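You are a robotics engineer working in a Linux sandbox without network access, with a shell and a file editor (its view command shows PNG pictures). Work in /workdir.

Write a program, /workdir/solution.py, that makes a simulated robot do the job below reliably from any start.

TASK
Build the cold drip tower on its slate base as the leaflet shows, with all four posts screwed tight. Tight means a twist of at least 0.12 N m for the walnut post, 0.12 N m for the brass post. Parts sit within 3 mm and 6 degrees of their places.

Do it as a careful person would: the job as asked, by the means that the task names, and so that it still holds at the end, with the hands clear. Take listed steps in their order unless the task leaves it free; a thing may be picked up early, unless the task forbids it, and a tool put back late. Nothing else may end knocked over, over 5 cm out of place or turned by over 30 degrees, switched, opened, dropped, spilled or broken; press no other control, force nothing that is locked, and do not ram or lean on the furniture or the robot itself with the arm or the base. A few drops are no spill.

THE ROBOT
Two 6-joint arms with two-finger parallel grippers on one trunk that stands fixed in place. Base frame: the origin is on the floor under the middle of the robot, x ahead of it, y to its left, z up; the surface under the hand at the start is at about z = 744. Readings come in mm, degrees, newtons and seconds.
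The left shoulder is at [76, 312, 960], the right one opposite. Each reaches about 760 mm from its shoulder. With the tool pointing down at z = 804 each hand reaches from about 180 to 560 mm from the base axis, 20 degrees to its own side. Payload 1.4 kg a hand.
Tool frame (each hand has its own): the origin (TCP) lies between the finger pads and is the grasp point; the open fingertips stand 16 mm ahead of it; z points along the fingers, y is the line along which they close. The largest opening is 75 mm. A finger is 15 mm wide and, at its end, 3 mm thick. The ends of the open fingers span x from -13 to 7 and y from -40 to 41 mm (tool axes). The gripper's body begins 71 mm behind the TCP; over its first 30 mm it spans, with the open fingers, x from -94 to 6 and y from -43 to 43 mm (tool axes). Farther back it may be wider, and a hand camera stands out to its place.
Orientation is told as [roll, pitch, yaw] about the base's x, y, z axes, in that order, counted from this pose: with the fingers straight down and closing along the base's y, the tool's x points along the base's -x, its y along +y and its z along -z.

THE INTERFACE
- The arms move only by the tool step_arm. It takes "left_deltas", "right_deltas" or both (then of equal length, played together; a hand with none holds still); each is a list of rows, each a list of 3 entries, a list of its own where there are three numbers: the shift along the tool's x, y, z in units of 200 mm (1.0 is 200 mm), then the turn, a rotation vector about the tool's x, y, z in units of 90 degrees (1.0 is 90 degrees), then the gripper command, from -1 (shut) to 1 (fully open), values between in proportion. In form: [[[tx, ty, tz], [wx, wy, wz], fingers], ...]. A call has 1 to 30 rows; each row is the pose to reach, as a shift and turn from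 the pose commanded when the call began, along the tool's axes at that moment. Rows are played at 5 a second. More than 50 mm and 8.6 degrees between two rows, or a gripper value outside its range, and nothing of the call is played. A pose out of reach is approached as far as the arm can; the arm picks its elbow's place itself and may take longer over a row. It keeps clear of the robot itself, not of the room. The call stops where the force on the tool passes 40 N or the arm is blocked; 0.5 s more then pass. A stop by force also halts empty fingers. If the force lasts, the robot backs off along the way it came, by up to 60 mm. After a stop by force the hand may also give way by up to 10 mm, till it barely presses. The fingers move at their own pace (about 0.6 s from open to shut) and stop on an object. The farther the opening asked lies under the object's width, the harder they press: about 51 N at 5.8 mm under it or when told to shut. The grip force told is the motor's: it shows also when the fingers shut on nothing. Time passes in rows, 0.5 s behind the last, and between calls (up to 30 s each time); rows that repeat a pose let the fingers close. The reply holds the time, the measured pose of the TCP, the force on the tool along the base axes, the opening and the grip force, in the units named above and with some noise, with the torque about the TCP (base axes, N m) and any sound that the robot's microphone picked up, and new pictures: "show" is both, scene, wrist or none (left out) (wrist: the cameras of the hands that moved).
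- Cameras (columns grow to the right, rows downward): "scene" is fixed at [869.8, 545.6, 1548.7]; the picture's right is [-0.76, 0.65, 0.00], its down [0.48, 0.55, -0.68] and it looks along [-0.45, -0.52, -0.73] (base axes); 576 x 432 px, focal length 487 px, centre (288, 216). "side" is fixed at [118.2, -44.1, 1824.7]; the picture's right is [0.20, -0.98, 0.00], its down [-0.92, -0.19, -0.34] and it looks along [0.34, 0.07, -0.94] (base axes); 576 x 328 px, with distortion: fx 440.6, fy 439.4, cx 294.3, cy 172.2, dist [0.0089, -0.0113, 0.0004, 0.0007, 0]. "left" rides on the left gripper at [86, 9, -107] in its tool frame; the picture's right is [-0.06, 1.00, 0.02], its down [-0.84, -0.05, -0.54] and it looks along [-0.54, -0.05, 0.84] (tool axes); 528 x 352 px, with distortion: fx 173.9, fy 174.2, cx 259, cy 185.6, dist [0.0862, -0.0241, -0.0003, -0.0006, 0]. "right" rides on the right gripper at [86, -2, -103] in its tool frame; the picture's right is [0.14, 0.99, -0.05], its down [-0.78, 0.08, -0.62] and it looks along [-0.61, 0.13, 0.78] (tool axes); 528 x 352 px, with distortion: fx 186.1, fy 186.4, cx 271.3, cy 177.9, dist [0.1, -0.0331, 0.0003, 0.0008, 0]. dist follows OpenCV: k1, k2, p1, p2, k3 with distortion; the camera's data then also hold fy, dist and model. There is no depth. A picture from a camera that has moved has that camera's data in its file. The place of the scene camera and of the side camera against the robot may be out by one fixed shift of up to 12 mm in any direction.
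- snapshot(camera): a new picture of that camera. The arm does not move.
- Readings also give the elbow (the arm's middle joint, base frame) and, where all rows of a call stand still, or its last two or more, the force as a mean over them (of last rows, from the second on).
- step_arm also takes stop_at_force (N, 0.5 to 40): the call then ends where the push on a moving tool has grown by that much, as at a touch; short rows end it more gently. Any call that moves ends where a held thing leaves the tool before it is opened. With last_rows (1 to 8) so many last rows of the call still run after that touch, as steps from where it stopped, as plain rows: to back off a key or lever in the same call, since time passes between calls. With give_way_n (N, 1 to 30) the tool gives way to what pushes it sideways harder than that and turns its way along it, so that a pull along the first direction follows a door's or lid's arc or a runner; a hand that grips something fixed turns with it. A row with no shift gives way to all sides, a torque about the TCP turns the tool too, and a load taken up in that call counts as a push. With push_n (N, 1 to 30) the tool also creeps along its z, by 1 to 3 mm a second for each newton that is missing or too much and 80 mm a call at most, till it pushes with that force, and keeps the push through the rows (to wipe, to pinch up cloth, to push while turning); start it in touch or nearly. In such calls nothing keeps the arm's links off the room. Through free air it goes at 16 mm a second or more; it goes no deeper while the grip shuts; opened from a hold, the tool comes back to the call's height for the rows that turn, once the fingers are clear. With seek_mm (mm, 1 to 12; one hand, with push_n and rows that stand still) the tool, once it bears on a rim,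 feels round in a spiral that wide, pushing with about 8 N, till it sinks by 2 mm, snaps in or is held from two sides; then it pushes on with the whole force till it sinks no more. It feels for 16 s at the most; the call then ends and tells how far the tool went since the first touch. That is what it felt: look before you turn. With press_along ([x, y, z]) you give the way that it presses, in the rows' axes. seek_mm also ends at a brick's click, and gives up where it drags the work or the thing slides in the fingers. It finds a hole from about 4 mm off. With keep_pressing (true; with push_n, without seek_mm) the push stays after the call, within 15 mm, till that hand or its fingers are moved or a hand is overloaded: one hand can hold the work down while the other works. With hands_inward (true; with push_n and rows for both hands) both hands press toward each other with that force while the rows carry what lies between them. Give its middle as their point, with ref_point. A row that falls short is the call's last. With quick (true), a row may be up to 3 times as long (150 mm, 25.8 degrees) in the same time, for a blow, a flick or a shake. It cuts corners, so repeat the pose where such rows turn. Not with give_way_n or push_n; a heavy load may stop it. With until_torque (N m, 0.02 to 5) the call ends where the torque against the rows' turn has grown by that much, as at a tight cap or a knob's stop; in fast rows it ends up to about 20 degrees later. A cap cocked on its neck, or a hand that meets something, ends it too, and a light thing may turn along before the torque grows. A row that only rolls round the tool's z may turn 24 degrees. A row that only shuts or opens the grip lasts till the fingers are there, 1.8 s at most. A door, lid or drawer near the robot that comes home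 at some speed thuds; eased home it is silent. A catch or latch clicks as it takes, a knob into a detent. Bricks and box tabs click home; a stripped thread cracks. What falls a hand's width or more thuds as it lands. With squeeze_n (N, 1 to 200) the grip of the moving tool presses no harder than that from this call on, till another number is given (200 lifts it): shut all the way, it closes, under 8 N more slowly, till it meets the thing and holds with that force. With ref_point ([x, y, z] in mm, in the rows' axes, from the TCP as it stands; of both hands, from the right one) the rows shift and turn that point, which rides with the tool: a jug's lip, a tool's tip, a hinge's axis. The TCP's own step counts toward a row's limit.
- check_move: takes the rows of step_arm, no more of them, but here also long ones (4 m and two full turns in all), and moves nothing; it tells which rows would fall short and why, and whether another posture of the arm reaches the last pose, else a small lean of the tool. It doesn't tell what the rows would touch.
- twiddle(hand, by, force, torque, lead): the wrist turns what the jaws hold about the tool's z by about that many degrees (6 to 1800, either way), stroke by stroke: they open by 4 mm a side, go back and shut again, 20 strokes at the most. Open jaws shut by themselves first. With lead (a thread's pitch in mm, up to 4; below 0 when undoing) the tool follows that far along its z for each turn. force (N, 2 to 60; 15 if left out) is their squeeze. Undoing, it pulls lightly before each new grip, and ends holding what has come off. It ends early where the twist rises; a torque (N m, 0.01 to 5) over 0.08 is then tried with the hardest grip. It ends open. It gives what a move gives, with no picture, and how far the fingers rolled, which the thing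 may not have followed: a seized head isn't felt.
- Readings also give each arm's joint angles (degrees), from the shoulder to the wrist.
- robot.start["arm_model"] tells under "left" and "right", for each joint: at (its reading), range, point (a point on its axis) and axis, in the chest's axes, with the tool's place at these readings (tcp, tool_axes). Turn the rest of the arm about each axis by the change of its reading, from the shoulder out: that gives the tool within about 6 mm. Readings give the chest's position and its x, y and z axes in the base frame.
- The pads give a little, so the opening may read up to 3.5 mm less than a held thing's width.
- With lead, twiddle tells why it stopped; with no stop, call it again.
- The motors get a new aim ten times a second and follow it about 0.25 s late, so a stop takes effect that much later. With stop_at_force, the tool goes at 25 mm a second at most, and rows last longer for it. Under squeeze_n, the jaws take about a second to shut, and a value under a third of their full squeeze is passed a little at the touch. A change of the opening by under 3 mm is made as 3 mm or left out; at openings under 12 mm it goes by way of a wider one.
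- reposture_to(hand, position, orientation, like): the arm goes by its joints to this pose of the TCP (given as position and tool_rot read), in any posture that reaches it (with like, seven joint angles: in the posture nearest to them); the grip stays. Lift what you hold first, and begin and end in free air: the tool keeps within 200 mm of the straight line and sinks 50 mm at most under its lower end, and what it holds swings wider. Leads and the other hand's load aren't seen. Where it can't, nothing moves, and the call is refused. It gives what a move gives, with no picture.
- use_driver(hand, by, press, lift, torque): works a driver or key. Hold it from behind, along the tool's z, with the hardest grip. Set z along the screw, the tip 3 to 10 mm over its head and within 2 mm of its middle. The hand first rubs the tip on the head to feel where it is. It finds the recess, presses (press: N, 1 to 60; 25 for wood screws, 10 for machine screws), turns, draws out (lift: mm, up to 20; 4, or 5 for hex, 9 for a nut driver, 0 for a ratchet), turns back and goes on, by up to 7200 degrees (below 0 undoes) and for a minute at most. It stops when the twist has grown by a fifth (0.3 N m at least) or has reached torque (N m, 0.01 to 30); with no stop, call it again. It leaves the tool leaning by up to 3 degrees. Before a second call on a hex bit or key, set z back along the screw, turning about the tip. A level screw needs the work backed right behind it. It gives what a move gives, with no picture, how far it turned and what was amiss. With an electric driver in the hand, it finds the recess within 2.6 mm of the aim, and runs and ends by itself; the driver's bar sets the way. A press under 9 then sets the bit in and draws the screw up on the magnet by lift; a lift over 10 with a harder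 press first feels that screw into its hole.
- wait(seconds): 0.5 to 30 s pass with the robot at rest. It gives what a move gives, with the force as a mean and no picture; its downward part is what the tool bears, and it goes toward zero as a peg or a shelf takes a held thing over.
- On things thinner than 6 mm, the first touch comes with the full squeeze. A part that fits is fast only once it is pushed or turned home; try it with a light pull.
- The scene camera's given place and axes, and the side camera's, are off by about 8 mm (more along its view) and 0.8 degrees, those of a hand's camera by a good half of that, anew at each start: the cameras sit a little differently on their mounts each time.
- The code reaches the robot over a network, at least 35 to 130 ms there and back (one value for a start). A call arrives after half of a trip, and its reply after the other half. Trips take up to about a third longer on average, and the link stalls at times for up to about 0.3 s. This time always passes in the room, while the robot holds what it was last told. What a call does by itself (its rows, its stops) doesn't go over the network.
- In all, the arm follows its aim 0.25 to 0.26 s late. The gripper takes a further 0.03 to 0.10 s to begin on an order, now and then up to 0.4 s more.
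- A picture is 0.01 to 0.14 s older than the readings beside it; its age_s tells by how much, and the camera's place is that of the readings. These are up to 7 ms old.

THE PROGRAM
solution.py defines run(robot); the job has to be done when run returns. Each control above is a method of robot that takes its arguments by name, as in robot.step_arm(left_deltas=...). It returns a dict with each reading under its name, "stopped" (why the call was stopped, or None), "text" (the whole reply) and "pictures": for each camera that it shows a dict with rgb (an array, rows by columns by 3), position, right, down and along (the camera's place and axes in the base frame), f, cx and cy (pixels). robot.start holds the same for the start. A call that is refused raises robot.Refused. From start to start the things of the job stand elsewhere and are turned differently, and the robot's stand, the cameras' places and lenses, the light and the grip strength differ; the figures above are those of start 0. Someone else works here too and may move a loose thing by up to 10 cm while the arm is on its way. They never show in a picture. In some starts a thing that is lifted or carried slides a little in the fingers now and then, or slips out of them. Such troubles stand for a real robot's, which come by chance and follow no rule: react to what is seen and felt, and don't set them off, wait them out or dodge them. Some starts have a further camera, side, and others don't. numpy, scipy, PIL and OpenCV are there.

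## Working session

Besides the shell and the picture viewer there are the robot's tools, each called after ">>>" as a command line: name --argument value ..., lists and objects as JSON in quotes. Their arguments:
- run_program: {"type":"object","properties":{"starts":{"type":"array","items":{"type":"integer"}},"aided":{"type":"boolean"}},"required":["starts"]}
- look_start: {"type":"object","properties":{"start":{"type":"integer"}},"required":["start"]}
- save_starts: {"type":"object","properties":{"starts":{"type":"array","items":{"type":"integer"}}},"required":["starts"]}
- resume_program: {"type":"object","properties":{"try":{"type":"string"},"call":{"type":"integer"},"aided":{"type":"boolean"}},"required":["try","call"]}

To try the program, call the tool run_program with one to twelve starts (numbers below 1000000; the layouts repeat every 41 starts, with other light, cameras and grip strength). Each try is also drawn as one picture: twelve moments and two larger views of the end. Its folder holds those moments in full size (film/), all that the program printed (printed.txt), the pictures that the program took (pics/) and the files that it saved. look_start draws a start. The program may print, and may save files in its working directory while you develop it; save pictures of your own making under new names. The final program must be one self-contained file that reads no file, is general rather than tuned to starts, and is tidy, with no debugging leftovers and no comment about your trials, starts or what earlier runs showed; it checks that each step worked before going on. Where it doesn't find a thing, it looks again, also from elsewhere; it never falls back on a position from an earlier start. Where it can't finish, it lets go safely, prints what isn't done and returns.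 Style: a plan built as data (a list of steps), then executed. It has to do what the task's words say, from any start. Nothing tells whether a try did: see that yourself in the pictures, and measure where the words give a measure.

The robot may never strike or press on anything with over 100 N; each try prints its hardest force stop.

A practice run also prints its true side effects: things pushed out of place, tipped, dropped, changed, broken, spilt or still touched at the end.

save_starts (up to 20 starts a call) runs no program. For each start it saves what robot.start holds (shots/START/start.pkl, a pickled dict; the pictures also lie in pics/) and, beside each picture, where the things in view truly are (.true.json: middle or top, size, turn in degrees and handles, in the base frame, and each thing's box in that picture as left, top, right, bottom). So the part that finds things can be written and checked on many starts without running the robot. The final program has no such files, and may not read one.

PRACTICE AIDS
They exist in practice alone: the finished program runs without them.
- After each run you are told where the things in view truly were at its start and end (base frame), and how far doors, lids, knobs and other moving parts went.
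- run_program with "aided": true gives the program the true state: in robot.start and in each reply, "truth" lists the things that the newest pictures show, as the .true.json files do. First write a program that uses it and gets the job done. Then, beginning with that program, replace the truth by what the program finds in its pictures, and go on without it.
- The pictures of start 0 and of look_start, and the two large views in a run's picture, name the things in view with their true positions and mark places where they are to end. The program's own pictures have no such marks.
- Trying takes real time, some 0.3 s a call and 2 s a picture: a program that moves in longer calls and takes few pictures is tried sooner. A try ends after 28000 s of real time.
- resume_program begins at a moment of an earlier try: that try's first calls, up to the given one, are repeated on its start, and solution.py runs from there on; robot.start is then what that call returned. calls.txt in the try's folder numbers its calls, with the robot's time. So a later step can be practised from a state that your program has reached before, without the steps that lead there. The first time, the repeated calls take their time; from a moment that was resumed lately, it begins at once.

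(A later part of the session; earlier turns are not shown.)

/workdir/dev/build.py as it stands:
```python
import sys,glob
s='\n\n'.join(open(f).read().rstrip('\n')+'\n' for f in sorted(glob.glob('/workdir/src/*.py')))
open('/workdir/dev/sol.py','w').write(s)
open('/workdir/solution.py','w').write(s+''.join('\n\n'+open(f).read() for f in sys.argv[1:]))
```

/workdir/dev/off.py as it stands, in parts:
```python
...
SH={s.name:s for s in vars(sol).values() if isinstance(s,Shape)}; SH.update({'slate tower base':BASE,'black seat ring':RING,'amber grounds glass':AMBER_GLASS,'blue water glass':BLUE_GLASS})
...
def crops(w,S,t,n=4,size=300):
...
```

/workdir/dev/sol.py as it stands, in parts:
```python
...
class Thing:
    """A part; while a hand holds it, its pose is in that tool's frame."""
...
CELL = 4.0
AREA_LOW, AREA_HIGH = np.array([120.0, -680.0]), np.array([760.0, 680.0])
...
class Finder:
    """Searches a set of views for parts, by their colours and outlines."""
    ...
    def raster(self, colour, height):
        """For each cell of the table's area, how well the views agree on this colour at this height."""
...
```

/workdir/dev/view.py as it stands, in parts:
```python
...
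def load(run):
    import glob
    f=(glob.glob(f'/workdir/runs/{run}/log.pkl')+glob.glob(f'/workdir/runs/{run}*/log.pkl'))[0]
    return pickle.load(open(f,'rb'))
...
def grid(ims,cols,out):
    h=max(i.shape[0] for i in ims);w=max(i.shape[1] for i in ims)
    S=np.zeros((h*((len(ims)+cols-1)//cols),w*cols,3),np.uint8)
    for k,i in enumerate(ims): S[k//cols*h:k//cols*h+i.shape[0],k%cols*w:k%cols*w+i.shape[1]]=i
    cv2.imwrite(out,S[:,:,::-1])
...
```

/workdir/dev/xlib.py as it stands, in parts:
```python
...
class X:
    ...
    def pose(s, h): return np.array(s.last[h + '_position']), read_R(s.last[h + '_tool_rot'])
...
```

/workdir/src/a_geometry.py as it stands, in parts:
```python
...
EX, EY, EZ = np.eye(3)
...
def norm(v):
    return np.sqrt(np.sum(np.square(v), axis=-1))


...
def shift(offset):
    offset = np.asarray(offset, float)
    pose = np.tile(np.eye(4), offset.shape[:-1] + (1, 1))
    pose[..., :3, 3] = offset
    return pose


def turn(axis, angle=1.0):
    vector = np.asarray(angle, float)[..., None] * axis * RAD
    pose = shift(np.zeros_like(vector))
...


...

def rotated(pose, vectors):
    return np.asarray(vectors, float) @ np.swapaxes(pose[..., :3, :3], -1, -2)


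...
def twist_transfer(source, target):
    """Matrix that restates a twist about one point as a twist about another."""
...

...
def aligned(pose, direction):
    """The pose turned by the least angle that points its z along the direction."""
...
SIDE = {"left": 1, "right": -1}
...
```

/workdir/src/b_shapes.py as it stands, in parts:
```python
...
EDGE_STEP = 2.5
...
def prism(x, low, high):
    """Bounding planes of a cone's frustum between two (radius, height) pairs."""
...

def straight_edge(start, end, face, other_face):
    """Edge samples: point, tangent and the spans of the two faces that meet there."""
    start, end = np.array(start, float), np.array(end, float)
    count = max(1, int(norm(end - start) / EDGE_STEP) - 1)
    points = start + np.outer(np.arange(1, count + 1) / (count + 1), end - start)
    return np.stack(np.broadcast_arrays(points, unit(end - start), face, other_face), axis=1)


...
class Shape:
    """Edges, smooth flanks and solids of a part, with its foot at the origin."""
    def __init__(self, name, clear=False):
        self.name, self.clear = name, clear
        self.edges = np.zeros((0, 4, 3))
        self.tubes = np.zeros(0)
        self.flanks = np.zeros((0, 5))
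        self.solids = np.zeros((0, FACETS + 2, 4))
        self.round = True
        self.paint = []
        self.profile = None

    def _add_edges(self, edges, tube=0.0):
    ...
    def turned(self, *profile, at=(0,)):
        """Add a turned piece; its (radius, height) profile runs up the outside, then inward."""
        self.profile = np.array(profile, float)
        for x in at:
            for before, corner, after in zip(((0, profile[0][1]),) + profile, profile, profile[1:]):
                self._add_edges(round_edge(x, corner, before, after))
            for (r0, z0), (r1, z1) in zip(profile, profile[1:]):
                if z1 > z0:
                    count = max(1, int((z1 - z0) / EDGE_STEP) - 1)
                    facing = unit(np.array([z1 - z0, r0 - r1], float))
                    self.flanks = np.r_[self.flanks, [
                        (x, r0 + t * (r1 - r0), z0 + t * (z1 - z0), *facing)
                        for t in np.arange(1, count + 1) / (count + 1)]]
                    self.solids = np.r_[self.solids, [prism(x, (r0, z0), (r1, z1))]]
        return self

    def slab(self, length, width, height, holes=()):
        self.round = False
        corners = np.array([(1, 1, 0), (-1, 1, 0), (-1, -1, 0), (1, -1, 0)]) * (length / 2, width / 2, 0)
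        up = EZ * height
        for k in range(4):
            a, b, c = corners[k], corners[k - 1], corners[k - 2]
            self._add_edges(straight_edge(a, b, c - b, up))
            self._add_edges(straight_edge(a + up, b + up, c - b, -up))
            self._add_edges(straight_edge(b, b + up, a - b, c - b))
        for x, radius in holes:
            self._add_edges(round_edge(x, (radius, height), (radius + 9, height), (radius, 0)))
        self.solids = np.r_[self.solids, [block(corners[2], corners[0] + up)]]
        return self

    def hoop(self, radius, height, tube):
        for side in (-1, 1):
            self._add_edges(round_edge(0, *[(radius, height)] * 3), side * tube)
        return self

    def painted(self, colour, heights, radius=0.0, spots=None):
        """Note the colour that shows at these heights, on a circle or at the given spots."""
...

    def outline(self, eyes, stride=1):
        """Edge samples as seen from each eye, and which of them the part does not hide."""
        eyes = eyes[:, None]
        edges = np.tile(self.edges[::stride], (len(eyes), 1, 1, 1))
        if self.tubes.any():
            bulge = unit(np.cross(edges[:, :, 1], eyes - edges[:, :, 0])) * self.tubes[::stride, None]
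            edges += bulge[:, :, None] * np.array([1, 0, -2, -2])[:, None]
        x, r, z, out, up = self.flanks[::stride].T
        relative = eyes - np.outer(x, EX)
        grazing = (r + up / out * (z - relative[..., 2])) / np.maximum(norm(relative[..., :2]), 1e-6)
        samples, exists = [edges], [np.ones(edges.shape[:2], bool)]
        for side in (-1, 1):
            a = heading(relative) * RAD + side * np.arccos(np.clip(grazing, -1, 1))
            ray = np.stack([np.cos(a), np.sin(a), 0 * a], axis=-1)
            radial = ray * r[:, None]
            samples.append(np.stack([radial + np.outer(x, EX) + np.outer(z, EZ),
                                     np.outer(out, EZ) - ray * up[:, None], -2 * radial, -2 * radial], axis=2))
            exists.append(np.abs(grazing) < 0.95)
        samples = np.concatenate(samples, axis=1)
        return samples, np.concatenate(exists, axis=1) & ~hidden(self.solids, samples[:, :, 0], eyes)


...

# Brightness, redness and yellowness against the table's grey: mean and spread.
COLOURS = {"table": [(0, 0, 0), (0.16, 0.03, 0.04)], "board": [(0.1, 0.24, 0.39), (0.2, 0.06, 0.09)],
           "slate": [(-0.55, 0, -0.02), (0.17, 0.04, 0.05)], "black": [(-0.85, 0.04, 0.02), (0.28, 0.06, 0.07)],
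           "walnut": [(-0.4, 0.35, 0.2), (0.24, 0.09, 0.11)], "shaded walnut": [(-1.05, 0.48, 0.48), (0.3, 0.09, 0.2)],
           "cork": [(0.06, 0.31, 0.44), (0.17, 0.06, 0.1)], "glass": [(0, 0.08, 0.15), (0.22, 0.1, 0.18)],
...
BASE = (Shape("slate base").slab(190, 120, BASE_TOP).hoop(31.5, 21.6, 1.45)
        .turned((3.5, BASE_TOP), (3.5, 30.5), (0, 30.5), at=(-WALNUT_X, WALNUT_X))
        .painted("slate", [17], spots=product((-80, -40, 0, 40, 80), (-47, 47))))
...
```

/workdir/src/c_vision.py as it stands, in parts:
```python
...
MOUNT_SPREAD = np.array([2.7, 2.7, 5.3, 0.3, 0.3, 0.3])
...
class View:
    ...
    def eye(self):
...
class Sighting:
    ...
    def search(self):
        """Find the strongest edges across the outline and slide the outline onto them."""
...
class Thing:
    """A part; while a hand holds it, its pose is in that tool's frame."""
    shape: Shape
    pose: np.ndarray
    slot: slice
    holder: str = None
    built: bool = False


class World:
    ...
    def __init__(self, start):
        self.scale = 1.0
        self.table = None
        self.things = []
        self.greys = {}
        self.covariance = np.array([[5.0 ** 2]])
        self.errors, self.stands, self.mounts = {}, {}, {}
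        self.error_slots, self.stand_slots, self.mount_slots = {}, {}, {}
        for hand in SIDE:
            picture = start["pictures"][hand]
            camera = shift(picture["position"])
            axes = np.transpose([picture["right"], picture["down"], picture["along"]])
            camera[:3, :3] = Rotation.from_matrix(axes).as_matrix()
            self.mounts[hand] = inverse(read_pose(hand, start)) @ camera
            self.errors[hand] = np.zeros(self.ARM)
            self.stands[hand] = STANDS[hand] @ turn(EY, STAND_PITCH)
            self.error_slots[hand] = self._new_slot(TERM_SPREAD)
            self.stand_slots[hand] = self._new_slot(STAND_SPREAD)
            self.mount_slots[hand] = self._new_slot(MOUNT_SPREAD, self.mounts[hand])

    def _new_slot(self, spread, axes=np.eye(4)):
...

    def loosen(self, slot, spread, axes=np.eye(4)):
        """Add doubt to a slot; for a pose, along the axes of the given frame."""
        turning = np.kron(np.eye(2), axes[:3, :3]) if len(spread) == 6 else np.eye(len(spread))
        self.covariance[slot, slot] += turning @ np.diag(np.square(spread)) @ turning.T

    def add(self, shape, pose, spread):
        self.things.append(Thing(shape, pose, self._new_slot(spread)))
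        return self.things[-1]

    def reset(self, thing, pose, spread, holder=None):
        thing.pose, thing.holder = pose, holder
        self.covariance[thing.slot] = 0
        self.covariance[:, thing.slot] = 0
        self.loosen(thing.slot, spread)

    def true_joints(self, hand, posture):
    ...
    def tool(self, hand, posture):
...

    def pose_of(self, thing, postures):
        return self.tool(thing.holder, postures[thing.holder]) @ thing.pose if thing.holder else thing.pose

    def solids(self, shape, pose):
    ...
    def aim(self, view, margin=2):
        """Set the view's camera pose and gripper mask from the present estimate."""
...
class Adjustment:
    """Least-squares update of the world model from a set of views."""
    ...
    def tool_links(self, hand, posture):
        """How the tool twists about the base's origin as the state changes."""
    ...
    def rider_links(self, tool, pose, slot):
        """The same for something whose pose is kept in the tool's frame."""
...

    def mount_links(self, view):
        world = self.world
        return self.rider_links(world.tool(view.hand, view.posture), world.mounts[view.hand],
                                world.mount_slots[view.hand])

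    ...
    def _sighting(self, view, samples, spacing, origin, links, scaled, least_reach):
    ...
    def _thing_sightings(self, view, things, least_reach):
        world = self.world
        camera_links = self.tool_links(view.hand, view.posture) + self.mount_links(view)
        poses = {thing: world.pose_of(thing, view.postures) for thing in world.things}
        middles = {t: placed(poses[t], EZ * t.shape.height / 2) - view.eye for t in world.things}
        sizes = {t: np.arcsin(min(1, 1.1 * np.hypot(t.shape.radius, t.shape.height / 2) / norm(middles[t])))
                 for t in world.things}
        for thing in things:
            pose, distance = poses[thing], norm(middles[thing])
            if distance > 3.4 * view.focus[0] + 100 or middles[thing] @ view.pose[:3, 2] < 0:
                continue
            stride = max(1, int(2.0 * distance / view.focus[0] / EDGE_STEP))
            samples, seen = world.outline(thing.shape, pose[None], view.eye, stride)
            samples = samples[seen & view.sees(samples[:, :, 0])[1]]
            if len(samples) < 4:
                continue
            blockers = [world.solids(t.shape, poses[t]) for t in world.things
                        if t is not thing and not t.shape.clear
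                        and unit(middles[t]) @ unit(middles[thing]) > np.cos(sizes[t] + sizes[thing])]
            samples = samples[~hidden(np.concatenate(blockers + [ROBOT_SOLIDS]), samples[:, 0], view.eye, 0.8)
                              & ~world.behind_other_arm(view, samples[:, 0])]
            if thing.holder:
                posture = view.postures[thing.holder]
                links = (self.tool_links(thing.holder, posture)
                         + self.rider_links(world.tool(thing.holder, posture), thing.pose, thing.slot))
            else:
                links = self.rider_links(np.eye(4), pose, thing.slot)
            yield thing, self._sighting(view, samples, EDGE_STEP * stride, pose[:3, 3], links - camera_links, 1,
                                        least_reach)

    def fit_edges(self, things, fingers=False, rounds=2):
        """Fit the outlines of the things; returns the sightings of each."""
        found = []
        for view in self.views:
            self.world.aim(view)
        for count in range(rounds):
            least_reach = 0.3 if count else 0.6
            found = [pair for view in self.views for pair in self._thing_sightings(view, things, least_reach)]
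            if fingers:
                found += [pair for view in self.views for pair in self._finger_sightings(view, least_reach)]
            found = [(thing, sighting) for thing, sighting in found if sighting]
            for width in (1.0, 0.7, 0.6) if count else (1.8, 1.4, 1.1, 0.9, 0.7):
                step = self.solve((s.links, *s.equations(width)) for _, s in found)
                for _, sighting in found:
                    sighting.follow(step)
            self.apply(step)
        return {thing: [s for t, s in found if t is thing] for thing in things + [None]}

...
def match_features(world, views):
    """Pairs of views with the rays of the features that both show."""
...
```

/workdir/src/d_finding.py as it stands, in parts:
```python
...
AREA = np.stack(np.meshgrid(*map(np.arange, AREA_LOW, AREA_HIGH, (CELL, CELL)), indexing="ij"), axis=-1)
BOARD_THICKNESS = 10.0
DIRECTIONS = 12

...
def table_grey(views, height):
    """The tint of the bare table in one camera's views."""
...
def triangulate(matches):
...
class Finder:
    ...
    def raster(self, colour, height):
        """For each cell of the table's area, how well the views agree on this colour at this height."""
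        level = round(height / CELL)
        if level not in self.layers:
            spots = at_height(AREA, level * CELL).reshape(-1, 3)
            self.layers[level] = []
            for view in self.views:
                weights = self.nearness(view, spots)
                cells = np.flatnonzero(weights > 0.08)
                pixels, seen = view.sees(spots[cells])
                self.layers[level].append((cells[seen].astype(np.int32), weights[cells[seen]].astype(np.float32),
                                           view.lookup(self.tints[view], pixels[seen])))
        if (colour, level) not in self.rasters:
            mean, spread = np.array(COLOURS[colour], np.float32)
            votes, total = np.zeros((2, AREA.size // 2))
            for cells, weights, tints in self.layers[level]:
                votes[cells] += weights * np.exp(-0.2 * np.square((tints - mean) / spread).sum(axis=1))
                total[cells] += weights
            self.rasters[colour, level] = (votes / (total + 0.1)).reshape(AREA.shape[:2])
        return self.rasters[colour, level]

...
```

View /workdir/start0/pics/000_scene.png

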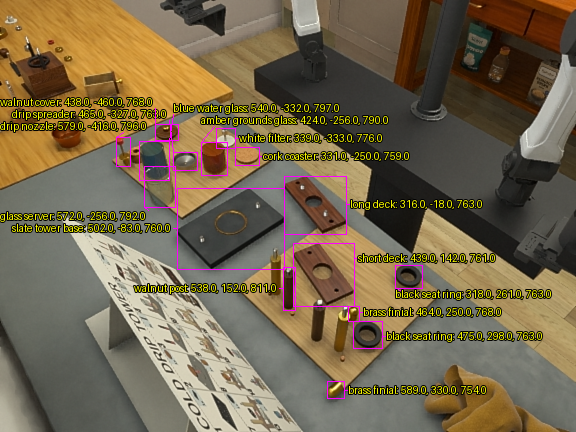

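```bash
cd /workdir && cat tmp/truth.py; ls shots/0 shots/0/pics; cat shots/0/pics/*scene.true.json | head -c 5000; ls tmp/*.png pics
```

```text
import json,glob,pickle,numpy as np
def truth(s):
    out=[]
    for f in glob.glob(f'/workdir/shots/{s}/pics/*.true.json'):
        for t in json.load(open(f))['things']:
            if not any(o['name']==t['name'] and o.get('centre')==t.get('centre') and o.get('top')==t.get('top') for o in out): out.append(t)
    return out
shots/0:
pics
start.pkl

shots/0/pics:
000_left.json
000_left.png
000_left.true.json
000_right.json
000_right.png
000_right.true.json
000_scene.json
000_scene.png
000_scene.true.json
000_side.json
000_side.png
000_side.true.json
{"time_s": 0.0, "things": [{"name": "slate tower base", "centre": [502.0, -83.0, 760.0], "size": [201.0, 127.0, 33.0], "yaw": -179.0, "tilt": 0, "foot_top_z": [744.0, 777.0], "box": [177, 188, 284, 269]}, {"name": "cork coaster", "centre": [331.0, -250.0, 759.0], "size": [60.0, 60.0, 10.0], "yaw": -11.0, "tilt": 0, "foot_top_z": [755.0, 764.0], "box": [235, 147, 259, 165]}, {"name": "glass server", "centre": [572.0, -256.0, 792.0], "size": [59.0, 58.0, 74.0], "yaw": 155.0, "tilt": 0, "foot_top_z": [755.0, 829.0], "box": [144, 166, 175, 207]}, {"name": "long deck", "centre": [316.0, -18.0, 763.0], "size": [180.0, 61.0, 24.0], "yaw": 77.0, "tilt": 4, "foot_top_z": [744.0, 781.0], "box": [284, 176, 346, 234]}, {"name": "short deck", "centre": [439.0, 142.0, 761.0], "size": [135.0, 61.0, 13.0], "yaw": -103.0, "tilt": 0, "foot_top_z": [755.0, 767.0], "box": [293, 243, 354, 306]}, {"name": "black seat ring", "centre": [318.0, 261.0, 763.0], "size": [51.0, 51.0, 17.0], "yaw": -67.0, "tilt": 0, "foot_top_z": [755.0, 772.0], "box": [395, 265, 422, 288]}, {"name": "brass finial", "centre":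 [589.0, 330.0, 754.0], "size": [20.0, 20.0, 27.0], "yaw": 95.0, "tilt": 88, "foot_top_z": [739.0, 768.0], "box": [327, 381, 344, 398]}, {"name": "black seat ring", "centre": [475.0, 298.0, 763.0], "size": [51.0, 51.0, 17.0], "yaw": 105.0, "tilt": 0, "foot_top_z": [755.0, 772.0], "box": [353, 321, 382, 348]}, {"name": "brass finial", "centre": [464.0, 250.0, 768.0], "size": [20.0, 20.0, 27.0], "yaw": -123.0, "tilt": 0, "foot_top_z": [755.0, 782.0], "box": [348, 306, 359, 321]}, {"name": "amber grounds glass", "centre": [424.0, -256.0, 790.0], "size": [57.0, 57.0, 70.0], "yaw": 109.0, "tilt": 0, "foot_top_z": [755.0, 824.0], "box": [201, 142, 227, 175]}, {"name": "white filter", "centre": [339.0, -333.0, 776.0], "size": [48.0, 48.0, 43.0], "yaw": -89.0, "tilt": 0, "foot_top_z": [755.0, 798.0], "box": [216, 128, 235, 148]}, {"name": "drip spreader", "centre": [465.0, -327.0, 763.0], "size": [59.0, 59.0, 16.0], "yaw": -97.0, "tilt": 0, "foot_top_z": [755.0, 771.0], "box": [173, 152, 197, 170]}, {"name": "blue water glass", "centre": [540.0, -332.0, 797.0], "size": [57.0, 57.0, 85.0], "yaw": 148.0, "tilt": 0, "foot_top_z": [755.0, 839.0], "box": [139, 141, 169, 180]}, {"name": "drip nozzle", "centre": [579.0, -416.0, 796.0], "size": [25.0, 25.0, 82.0], "yaw": -89.0, "tilt": 0, "foot_top_z": [755.0, 837.0], "box": [116, 137, 130, 166]}, {"name": "walnut cover", "centre": [438.0, -460.0, 768.0], "size": [58.0, 58.0, 27.0], "yaw": -60.0, "tilt": 0, "foot_top_z": [755.0, 782.0], "box": [155, 124, 178, 140]}, {"name": "walnut post", "centre": [538.0, 152.0, 811.0], "size": [21.0, 21.0, 114.0], "yaw": 96.0, "tilt": 0, "foot_top_z": [755.0, 868.0], "box": [283, 267, 295, 310]}]}tmp/a.png
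tmp/b.png

pics:
```

```bash
cd /workdir && cat > dev/t9.py <<'EOF'
from off import *
import glob
ims=[]
for d in sorted(glob.glob('runs/010_*')):
    w,V,P=pickle.load(open(f'tmp/f{d[5:]}.pkl','rb')); F=Finder(w,V); z=w.things[0].pose[2,3]
    b=F.raster('board',z+10); t=F.raster('table',z)
    im=np.ascontiguousarray((np.stack([b,t*.6,t*.6],-1)*255).astype(np.uint8))
    for p in P[P[:,2]>z+25]:
        i=np.rint((p[:2]-AREA_LOW)/CELL).astype(int); cv2.circle(im,(int(i[1]),int(i[0])),0,(255,255,0) if p[2]<z+140 else (255,255,255),-1)
    m=cv2.morphologyEx((b>.3).astype(np.uint8),cv2.MORPH_OPEN,np.ones((2,2)))
    cs=sorted(cv2.findContours(m,cv2.RETR_EXTERNAL,cv2.CHAIN_APPROX_NONE)[0],key=cv2.contourArea)[-3:]
    print(d,round(w.scale,3),[(np.rint(np.array(sorted(cv2.minAreaRect(c)[1]))*4/w.scale+4)) for c in cs])
    ims.append(im[::-1,::-1])
grid(ims,3,'tmp/a.png')
EOF
python3 dev/t9.py
```

```text
runs/010_start41 1.046 [array([285., 839.]), array([276., 279.]), array([277., 278.])]
runs/010_start43 0.957 [array([135., 210.]), array([274., 276.]), array([275., 280.])]
runs/010_start47 0.976 [array([145., 176.]), array([272., 275.]), array([273., 277.])]
runs/010_start49 0.982 [array([273., 277.]), array([163., 493.]), array([277., 278.])]
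runs/010_start52 1.053 [array([301., 399.]), array([278., 279.]), array([275., 275.])]
runs/010_start56 1.001 [array([ 82., 319.]), array([277., 277.]), array([276., 296.])]
runs/010_start58 1.014 [array([274., 277.]), array([280., 283.]), array([264., 561.])]
runs/010_start69 0.964 [array([260., 282.]), array([260., 274.]), array([187., 473.])]
runs/010_start72 0.973 [array([ 57., 111.]), array([276., 279.]), array([279., 294.])]
runs/010_start74 0.946 [array([ 89., 165.]), array([271., 271.]), array([271., 283.])]
runs/010_start76 0.93 [array([274., 276.]), array([278., 289.]), array([ 688., 1462.])]
runs/010_start81 1.064 [array([193., 223.]), array([275., 278.]), array([276., 278.])]
```

View /workdir/tmp/a.png

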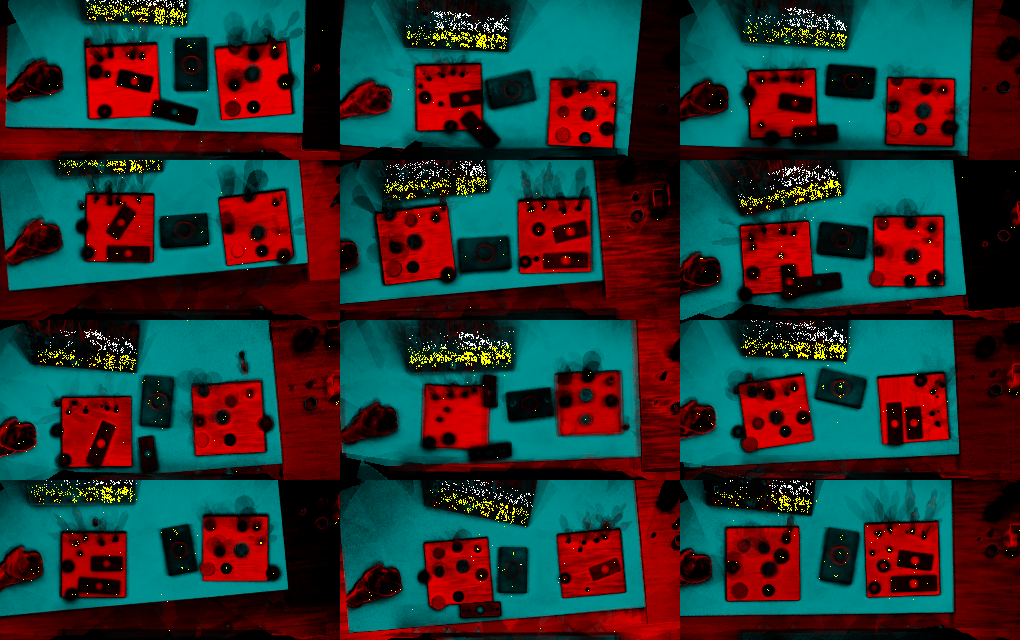

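```bash
cd /workdir && python3 - <<'EOF'
import re
def sub(f,a,b,n=1):
    s=open(f).read(); assert s.count(a)>=1,(f,a); open(f,'w').write(s.replace(a,b) if n==0 else s.replace(a,b,n))
f='src/b_shapes.py'
sub(f,'''def straight_edge(''','''def outside(gaps):
    """Signed distance from a box, given the gaps to it along its axes."""
    return norm(np.maximum(gaps, 0)) + np.minimum(gaps.max(axis=-1), 0)


def straight_edge(''')
sub(f,'''        self.round = True
        self.paint = []
        self.profile = None
''','''        self.sleeves = np.zeros((0, 5))
        self.box = None
        self.round = True
        self.paint = []
''')
sub(f,'''        self.profile = np.array(profile, float)
''','''        bore = profile[-1][0] or -np.inf
''')
sub(f,'''                    self.solids = np.r_[self.solids, [prism(x, (r0, z0), (r1, z1))]]
''','''                    self.solids = np.r_[self.solids, [prism(x, (r0, z0), (r1, z1))]]
                    self.sleeves = np.r_[self.sleeves, [(x, min(bore, r0 - 2), max(r0, r1), z0, z1)]]
''')
sub(f,'''        self.round = False
''','''        self.round, self.box = False, np.array([length, width, height]) / 2
''')
sub(f,'''side * tube)
        return self
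''','''side * tube)
        self.sleeves = np.r_[self.sleeves, [(0, radius - tube, radius + tube, height - tube, height + tube)]]
        return self
''')
sub(f,'''    def outline(self, eyes''','''    def distance(self, points):
        x, inner, outer, low, high = self.sleeves.T
        r, z = np.hypot(points[..., :1] - x, points[..., 1:2]), points[..., 2:]
        gaps = np.stack([np.maximum(inner - r, r - outer), np.maximum(low - z, z - high)], axis=-1)
        nearest = outside(gaps).min(axis=-1, initial=np.inf)
        return nearest if self.round else np.minimum(nearest, outside(np.abs(points - self.box * EZ) - self.box))

    def balls(self):
        """Small spheres (x, y, z, radius) spread over the part's surface."""
        x, r, z = self.flanks[:, :3].T
        rays = turn(EZ, np.arange(0, 360, 30))[:, None, :3, 0]
        points = np.r_[self.edges[:, 0], np.concatenate(rays * r[:, None] + np.c_[x, 0 * x, z])]
        chosen = np.unique(np.floor(points / (18, 18, 10)), axis=0, return_index=True)[1]
        return np.c_[points[chosen], np.ones(len(chosen))]

    def outline(self, eyes''')
s=open(f).read()
a=s.index('# Brightness'); b=s.index('BASE = ')
s=s[:a]+'''# Brightness, redness and yellowness against the table's grey: the spread, then the usual shades.
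COLOURS = {
    "table": [(0.16, 0.03, 0.04), (0, 0, 0)],
    "board": [(0.2, 0.06, 0.09), (0.1, 0.24, 0.39)],
    "slate": [(0.17, 0.04, 0.05), (-0.55, 0, -0.02)],
    "black": [(0.28, 0.06, 0.07), (-0.85, 0.04, 0.02)],
    "walnut": [(0.24, 0.09, 0.11), (-0.4, 0.35, 0.2)],
    "turned walnut": [(0.3, 0.09, 0.17), (-1.05, 0.48, 0.48), (-0.6, 0.38, 0.28)],
    "cork": [(0.17, 0.06, 0.1), (0.06, 0.31, 0.44)],
    "glass": [(0.22, 0.1, 0.18), (0, 0.08, 0.15)],
    "amber": [(0.3, 0.17, 0.28), (-0.6, 0.55, 0.53)],
    "blue": [(0.25, 0.07, 0.14), (-0.48, -0.16, -0.17)],
    "white": [(0.2, 0.04, 0.05), (0.55, 0.05, 0.06)],
    "steel": [(0.33, 0.05, 0.07), (0.5, 0.03, 0.03)],
    "red": [(0.28, 0.2, 0.14), (-0.15, 0.85, 0)],
    "brass": [(0.35, 0.12, 0.28), (0.2, 0.2, 0.7), (-0.35, 0.3, 1.05), (-0.85, 0.43, 1.55), (-1.3, 0.55, 2)],
    "beech": [(0.35, 0.12, 0.2), (-0.3, 0.45, 0.55)],
}

BOARD = (Shape("board").slab(280, 280, 10).painted("board", [10], spots=product((-125, -45, 45, 125), repeat=2))
         .painted("table", [0], spots=[(x, y) for a in (-158, 158) for b in (-90, 90) for x, y in ((a, b), (b, a))]))
'''+s[b:]
s=s.replace('"shaded walnut"','"turned walnut"')
open(f,'w').write(s)

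f='src/c_vision.py'
sub(f,'''    """A part; while a hand holds it, its pose is in that tool's frame."""
    shape: Shape
    pose: np.ndarray
    slot: slice
    holder: str = None
    built: bool = False
''','''    """A part; its pose is in the frame of the hand that holds it, or of the thing it is built on."""
    shape: Shape
    pose: np.ndarray
    slot: slice
    holder: str = None
    parent: "Thing" = None
''')
sub(f,'''    def loosen(self, slot, spread, axes=np.eye(4)):
        """Add doubt to a slot; for a pose, along the axes of the given frame."""
        turning = np.kron(np.eye(2), axes[:3, :3]) if len(spread) == 6 else np.eye(len(spread))
        self.covariance[slot, slot] += turning @ np.diag(np.square(spread)) @ turning.T
''','''    def loosen(self, slot, spread, axes=np.eye(4)):
        """Add doubt to a slot; for a pose, along and about the axes of a frame set off from its origin."""
        turning = np.eye(len(spread))
        if len(spread) == 6:
            turning = twist_transfer(axes[:3, 3], np.zeros(3)) @ np.kron(np.eye(2), axes[:3, :3])
        self.covariance[slot, slot] += turning @ np.diag(np.square(spread)) @ turning.T
''')
sub(f,'''self._new_slot(MOUNT_SPREAD, self.mounts[hand])''','''self._new_slot(MOUNT_SPREAD, attitude_of(self.mounts[hand]))''')
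sub(f,'''    def reset(self, thing, pose, spread, holder=None):
        thing.pose, thing.holder = pose, holder
        self.covariance[thing.slot] = 0
        self.covariance[:, thing.slot] = 0
        self.loosen(thing.slot, spread)
''','''    def reset(self, thing, pose, spread, axes=np.eye(4), holder=None, parent=None):
        thing.pose, thing.holder, thing.parent = pose, holder, parent
        self.covariance[thing.slot] = 0
        self.covariance[:, thing.slot] = 0
        self.loosen(thing.slot, spread, axes)
''')
sub(f,'''    def pose_of(self, thing, postures):
        return self.tool(thing.holder, postures[thing.holder]) @ thing.pose if thing.holder else thing.pose
''','''    def carrier(self, thing, postures=None):
        """The frame in which a thing's pose is kept."""
        if thing.holder:
            return self.tool(thing.holder, postures[thing.holder])
        return self.pose_of(thing.parent, postures) if thing.parent else np.eye(4)

    def pose_of(self, thing, postures=None):
        return self.carrier(thing, postures) @ thing.pose
''')
sub(f,'''    def mount_links(self, view):''','''    def thing_links(self, thing, postures):
        links = self.rider_links(self.world.carrier(thing, postures), thing.pose, thing.slot)
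        if thing.holder:
            return links + self.tool_links(thing.holder, postures[thing.holder])
        return links + self.thing_links(thing.parent, postures) if thing.parent else links

    def mount_links(self, view):''')
s=open(f).read()
a=s.index('            if thing.holder:\n                posture = view.postures'); b=s.index('    def fit_edges')
s=s[:a]+'''            links = self.thing_links(thing, view.postures) - camera_links
            yield thing, self._sighting(view, samples, EDGE_STEP * stride, pose[:3, 3], links, 1, least_reach)

'''+s[b:]
open(f,'w').write(s)
sub('src/a_geometry.py','''def rotated(''','''def attitude_of(pose):
    return shift(-pose[..., :3, 3]) @ pose


def rotated(''')
f='src/d_finding.py'
sub(f,'''            mean, spread = np.array(COLOURS[colour], np.float32)
''','''            spread, *shades = np.array(COLOURS[colour], np.float32)
''')
sub(f,'''                votes[cells] += weights * np.exp(-0.2 * np.square((tints - mean) / spread).sum(axis=1))
''','''                misses = [np.square((tints - shade) / spread).sum(axis=1) for shade in shades]
                votes[cells] += weights * np.exp(-0.2 * np.min(misses, axis=0))
''')
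sub(f,'BOARD_THICKNESS = 10.0\n','')
EOF
cat > dev/sub.py <<'EOF'
def sub(f,a,b,n=1):
    import glob
    f=glob.glob(f'/workdir/src/{f}_*.py')[0] if len(f)==1 else f
    s=open(f).read(); assert s.count(a)>=1,(f,a); assert n==0 or s.count(a)==1,('many',a); open(f,'w').write(s.replace(a,b))
def between(f,a,b,new):
    import glob
    f=glob.glob(f'/workdir/src/{f}_*.py')[0] if len(f)==1 else f
    s=open(f).read(); i=s.index(a); j=s.index(b,i) if b else len(s); open(f,'w').write(s[:i]+new+s[j:])
EOF
cat > dev/t8.py <<'EOF'
from off import *
import glob
from multiprocessing import Pool
def job(d):
    w,V,T=pickle.load(open(f'tmp/w{d}.pkl','rb')); w.greys={}; t0=time.time()
    P=triangulate(match_features(w,V)); Q=P[(P[:,0]>200)&(P[:,0]<600)&(abs(P[:,1])<420)]
    z=np.percentile(Q[:,2],20)
    for v in V: w.aim(v)
    for h in SIDE: w.greys[h]=table_grey([v for v in V if v.hand==h],z-10)
    F=Finder(w,V); r=[]
    for w.scale in (.94,1.,1.06): r.append((*F.search(BASE,np.eye(4),z+np.arange(-24,13,8),[])[0],w.scale))
    sc,p,w.scale=max(r,key=lambda x:x[0]); b=w.add(BASE,aligned(p,EZ),[3,3,3,.05,.05,2]); w.covariance[0,0]=4
    S=Adjustment(w,V).fit_edges([b],False,3)
    out=f"{d} z {z:.0f} {b.pose[2,3]:.1f} true {T[0]['foot_top_z'][0]} base {sc:.2f} scale {w.scale:.3f} {T[0]['size'][0]/190:.3f} t {time.time()-t0:.0f}"
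    B=[]
    for k in range(2):
        r=F.search(BOARD,np.eye(4),[b.pose[2,3]],w.things); out+=f' board {r[0][0]:.2f}'
        B.append(w.add(BOARD,aligned(r[0][1],EZ),[3,3,3,.05,.05,2]))
    S=Adjustment(w,V).fit_edges([b]+B,False,3)
    out+=f" scale {w.scale:.3f} z {np.array([t.pose[2,3] for t in w.things])} sup {np.array([np.mean([s.support for s in S[t]]) for t in w.things])} t {time.time()-t0:.0f}"
    return out
if __name__=='__main__':
    for o in Pool(2).imap(job,[d[5:] for d in sorted(glob.glob('runs/010_*'))]): print(o)
EOF
python3 dev/build.py && time python3 dev/t8.py
```

```text
010_start41 z 756 748.1 true 744.0 base 0.68 scale 1.046 1.058 t 12 board 0.49 board 0.43 scale 1.040 z [748.31 743.91 739.53] sup [0.84 0.55 0.57] t 18
010_start43 z 769 749.0 true 745.0 base 0.59 scale 0.960 0.974 t 12 board 0.43 board 0.38 scale 0.961 z [748.9  741.98 744.22] sup [0.88 0.63 0.52] t 17
010_start47 z 745 733.3 true 731.0 base 0.64 scale 0.976 0.989 t 13 board 0.41 board 0.32 scale 0.964 z [734.48 726.29 725.8 ] sup [0.89 0.66 0.54] t 17
010_start49 z 757 746.5 true 749.0 base 0.63 scale 0.982 0.989 t 12 board 0.45 board 0.37 scale 0.975 z [746.91 743.91 741.74] sup [0.86 0.51 0.57] t 17
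010_start52 z 743 733.8 true 735.0 base 0.65 scale 1.053 1.058 t 11 board 0.43 board 0.40 scale 1.039 z [732.32 730.68 730.57] sup [0.89 0.65 0.62] t 16
010_start56 z 755 743.8 true 743.0 base 0.63 scale 1.001 1.016 t 12 board 0.44 board 0.32 scale 0.998 z [744.41 739.66 735.96] sup [0.79 0.56 0.52] t 17
010_start58 z 749 733.3 true 730.0 base 0.54 scale 1.013 1.021 t 11 board 0.43 board 0.40 scale 1.012 z [733.87 726.63 724.8 ] sup [0.79 0.6  0.54] t 17
010_start69 z 771 748.1 true 748.0 base 0.64 scale 0.937 0.947 t 12 board 0.48 board 0.33 scale 0.936 z [749.33 738.76 747.54] sup [0.86 0.57 0.55] t 17
010_start72 z 741 731.7 true 732.0 base 0.58 scale 0.973 0.979 t 13 board 0.46 board 0.41 scale 0.966 z [732.39 723.37 726.03] sup [0.83 0.56 0.56] t 18
010_start74 z 742 733.7 true 732.0 base 0.66 scale 0.946 0.953 t 12 board 0.41 board 0.41 scale 0.939 z [733.96 727.8  726.69] sup [0.84 0.57 0.58] t 16
010_start76 z 747 738.5 true 736.0 base 0.62 scale 0.930 0.937 t 13 board 0.43 board 0.35 scale 0.918 z [739.53 729.75 732.77] sup [0.85 0.57 0.59] t 19
010_start81 z 756 746.7 true 745.0 base 0.58 scale 1.064 1.074 t 11 board 0.51 board 0.42 scale 1.063 z [747.59 739.53 739.23] sup [0.78 0.55 0.55] t 16
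real	1m43.634s
user	3m6.930s
sys	0m13.872s
```

```bash
cd /workdir && cat dev/t5.py && cat > dev/t10.py <<'EOF'
from off import *
import glob,copy
from multiprocessing import Pool
def job(d):
    w,V,*_=pickle.load(open(f'tmp/k{d}.pkl','rb')); w.greys={}
    for t in w.things: t.shape=SH[t.shape.name]; t.parent=None
    z=w.things[0].pose[2,3]
    for v in V: w.aim(v)
    for h in SIDE: w.greys[h]=table_grey([v for v in V if v.hand==h],z)
    F=Finder(w,V); B=[]; out=d
    for k in range(2):
        r=F.search(BOARD,np.eye(4),[z],B); B.append(Thing(BOARD,aligned(r[0][1],EZ),None)); B[-1].pose[2,3]=z
    for b in B:
        res=[]
        for L,W,H in product((268,272,276),(268,272,276),(10,)):
            w2,V2=copy.deepcopy((w,V)); t=w2.add(Shape('b').slab(L,W,H),b.pose,[3,3,1.,.05,.05,1])
            S=Adjustment(w2,V2).fit_edges([t],False,2); res.append((round(np.mean([s.support for s in S[t]]),2),L,W,H,round(t.pose[2,3]-z,1)))
            if res[-1]==max(res): ims=crops(w2,S,t,3,400)
        out+=f'\n {np.array(sorted(res)[::-1][:3]).tolist()}'
    grid(ims,3,'tmp/a.png')
    return out
if __name__=='__main__':
    for o in Pool(2).imap(job,[d[5:] for d in sorted(glob.glob('runs/010_*'))][:4]): print(o)
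EOF
time python3 dev/t10.py
```

```text
from off import *
import glob
from multiprocessing import Pool
def job(d):
    w0,V,P0,G=pickle.load(open(f'tmp/l{d}.pkl','rb')); L=load(d); T=L[0]['o']['truth']
    sol.STAND_SPREAD[:]=[15,15,15,1,1,.01]
    w=World(L[0]['o']); add_truth(w,T,.3)
    for t in w.things:
        if t.shape in (SPREADER,NOZZLE,SERVER,COASTER): pass
    for h in SIDE: fit_mount(w,[v for v in V if v.hand==h])
    A=Adjustment(w,V); st=np.zeros(len(A.gone))
    for h in SIDE:
        st[w.error_slots[h]]=w0.errors[h]; st[w.stand_slots[h]]=twist_between(w.stands[h],inverse(G)@w0.stands[h])
    A.apply(st); S=A.fit_edges(list(w.things),False,3)
    pickle.dump((w,V,S),open(f'tmp/k{d}.pkl','wb'))
    return '\n'.join(f"{d[9:]} {h[0]} {twist_between(STANDS[h],w.stands[h])[:5]} {w.errors[h][[0,1,2,3,4,5,7,8,9,10]]} slack {np.std([v.posture.slack for v in V if v.hand==h],0)}" for h in SIDE)
if __name__=='__main__':
    for o in Pool(2).imap(job,[d[5:] for d in sorted(glob.glob('runs/010_*')+glob.glob('runs/009*'))]): print(o)
010_start41
 [[0.88, 272.0, 272.0, 10.0, -0.9], [0.85, 276.0, 272.0, 10.0, -3.0], [0.84, 268.0, 272.0, 10.0, 1.4]]
 [[0.8, 272.0, 272.0, 10.0, -0.3], [0.79, 272.0, 268.0, 10.0, 1.0], [0.78, 276.0, 276.0, 10.0, -3.3]]
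010_start43
 [[0.84, 272.0, 272.0, 10.0, -0.9], [0.82, 272.0, 268.0, 10.0, 1.6], [0.8, 268.0, 268.0, 10.0, 2.9]]
 [[0.82, 268.0, 268.0, 10.0, 2.1], [0.78, 272.0, 272.0, 10.0, -0.9], [0.78, 272.0, 268.0, 10.0, 1.2]]
010_start47
 [[0.86, 272.0, 272.0, 10.0, -0.6], [0.82, 268.0, 272.0, 10.0, 1.2], [0.8, 276.0, 276.0, 10.0, -4.3]]
 [[0.78, 272.0, 272.0, 10.0, -1.2], [0.76, 272.0, 268.0, 10.0, 1.0], [0.75, 268.0, 272.0, 10.0, -0.7]]
010_start49
 [[0.88, 272.0, 272.0, 10.0, -0.6], [0.87, 276.0, 272.0, 10.0, -2.3], [0.87, 268.0, 272.0, 10.0, 1.1]]
 [[0.82, 272.0, 272.0, 10.0, -1.3], [0.81, 272.0, 268.0, 10.0, -0.3], [0.79, 276.0, 272.0, 10.0, -2.2]]
real	0m21.922s
user	0m38.289s
sys	0m2.282s
```

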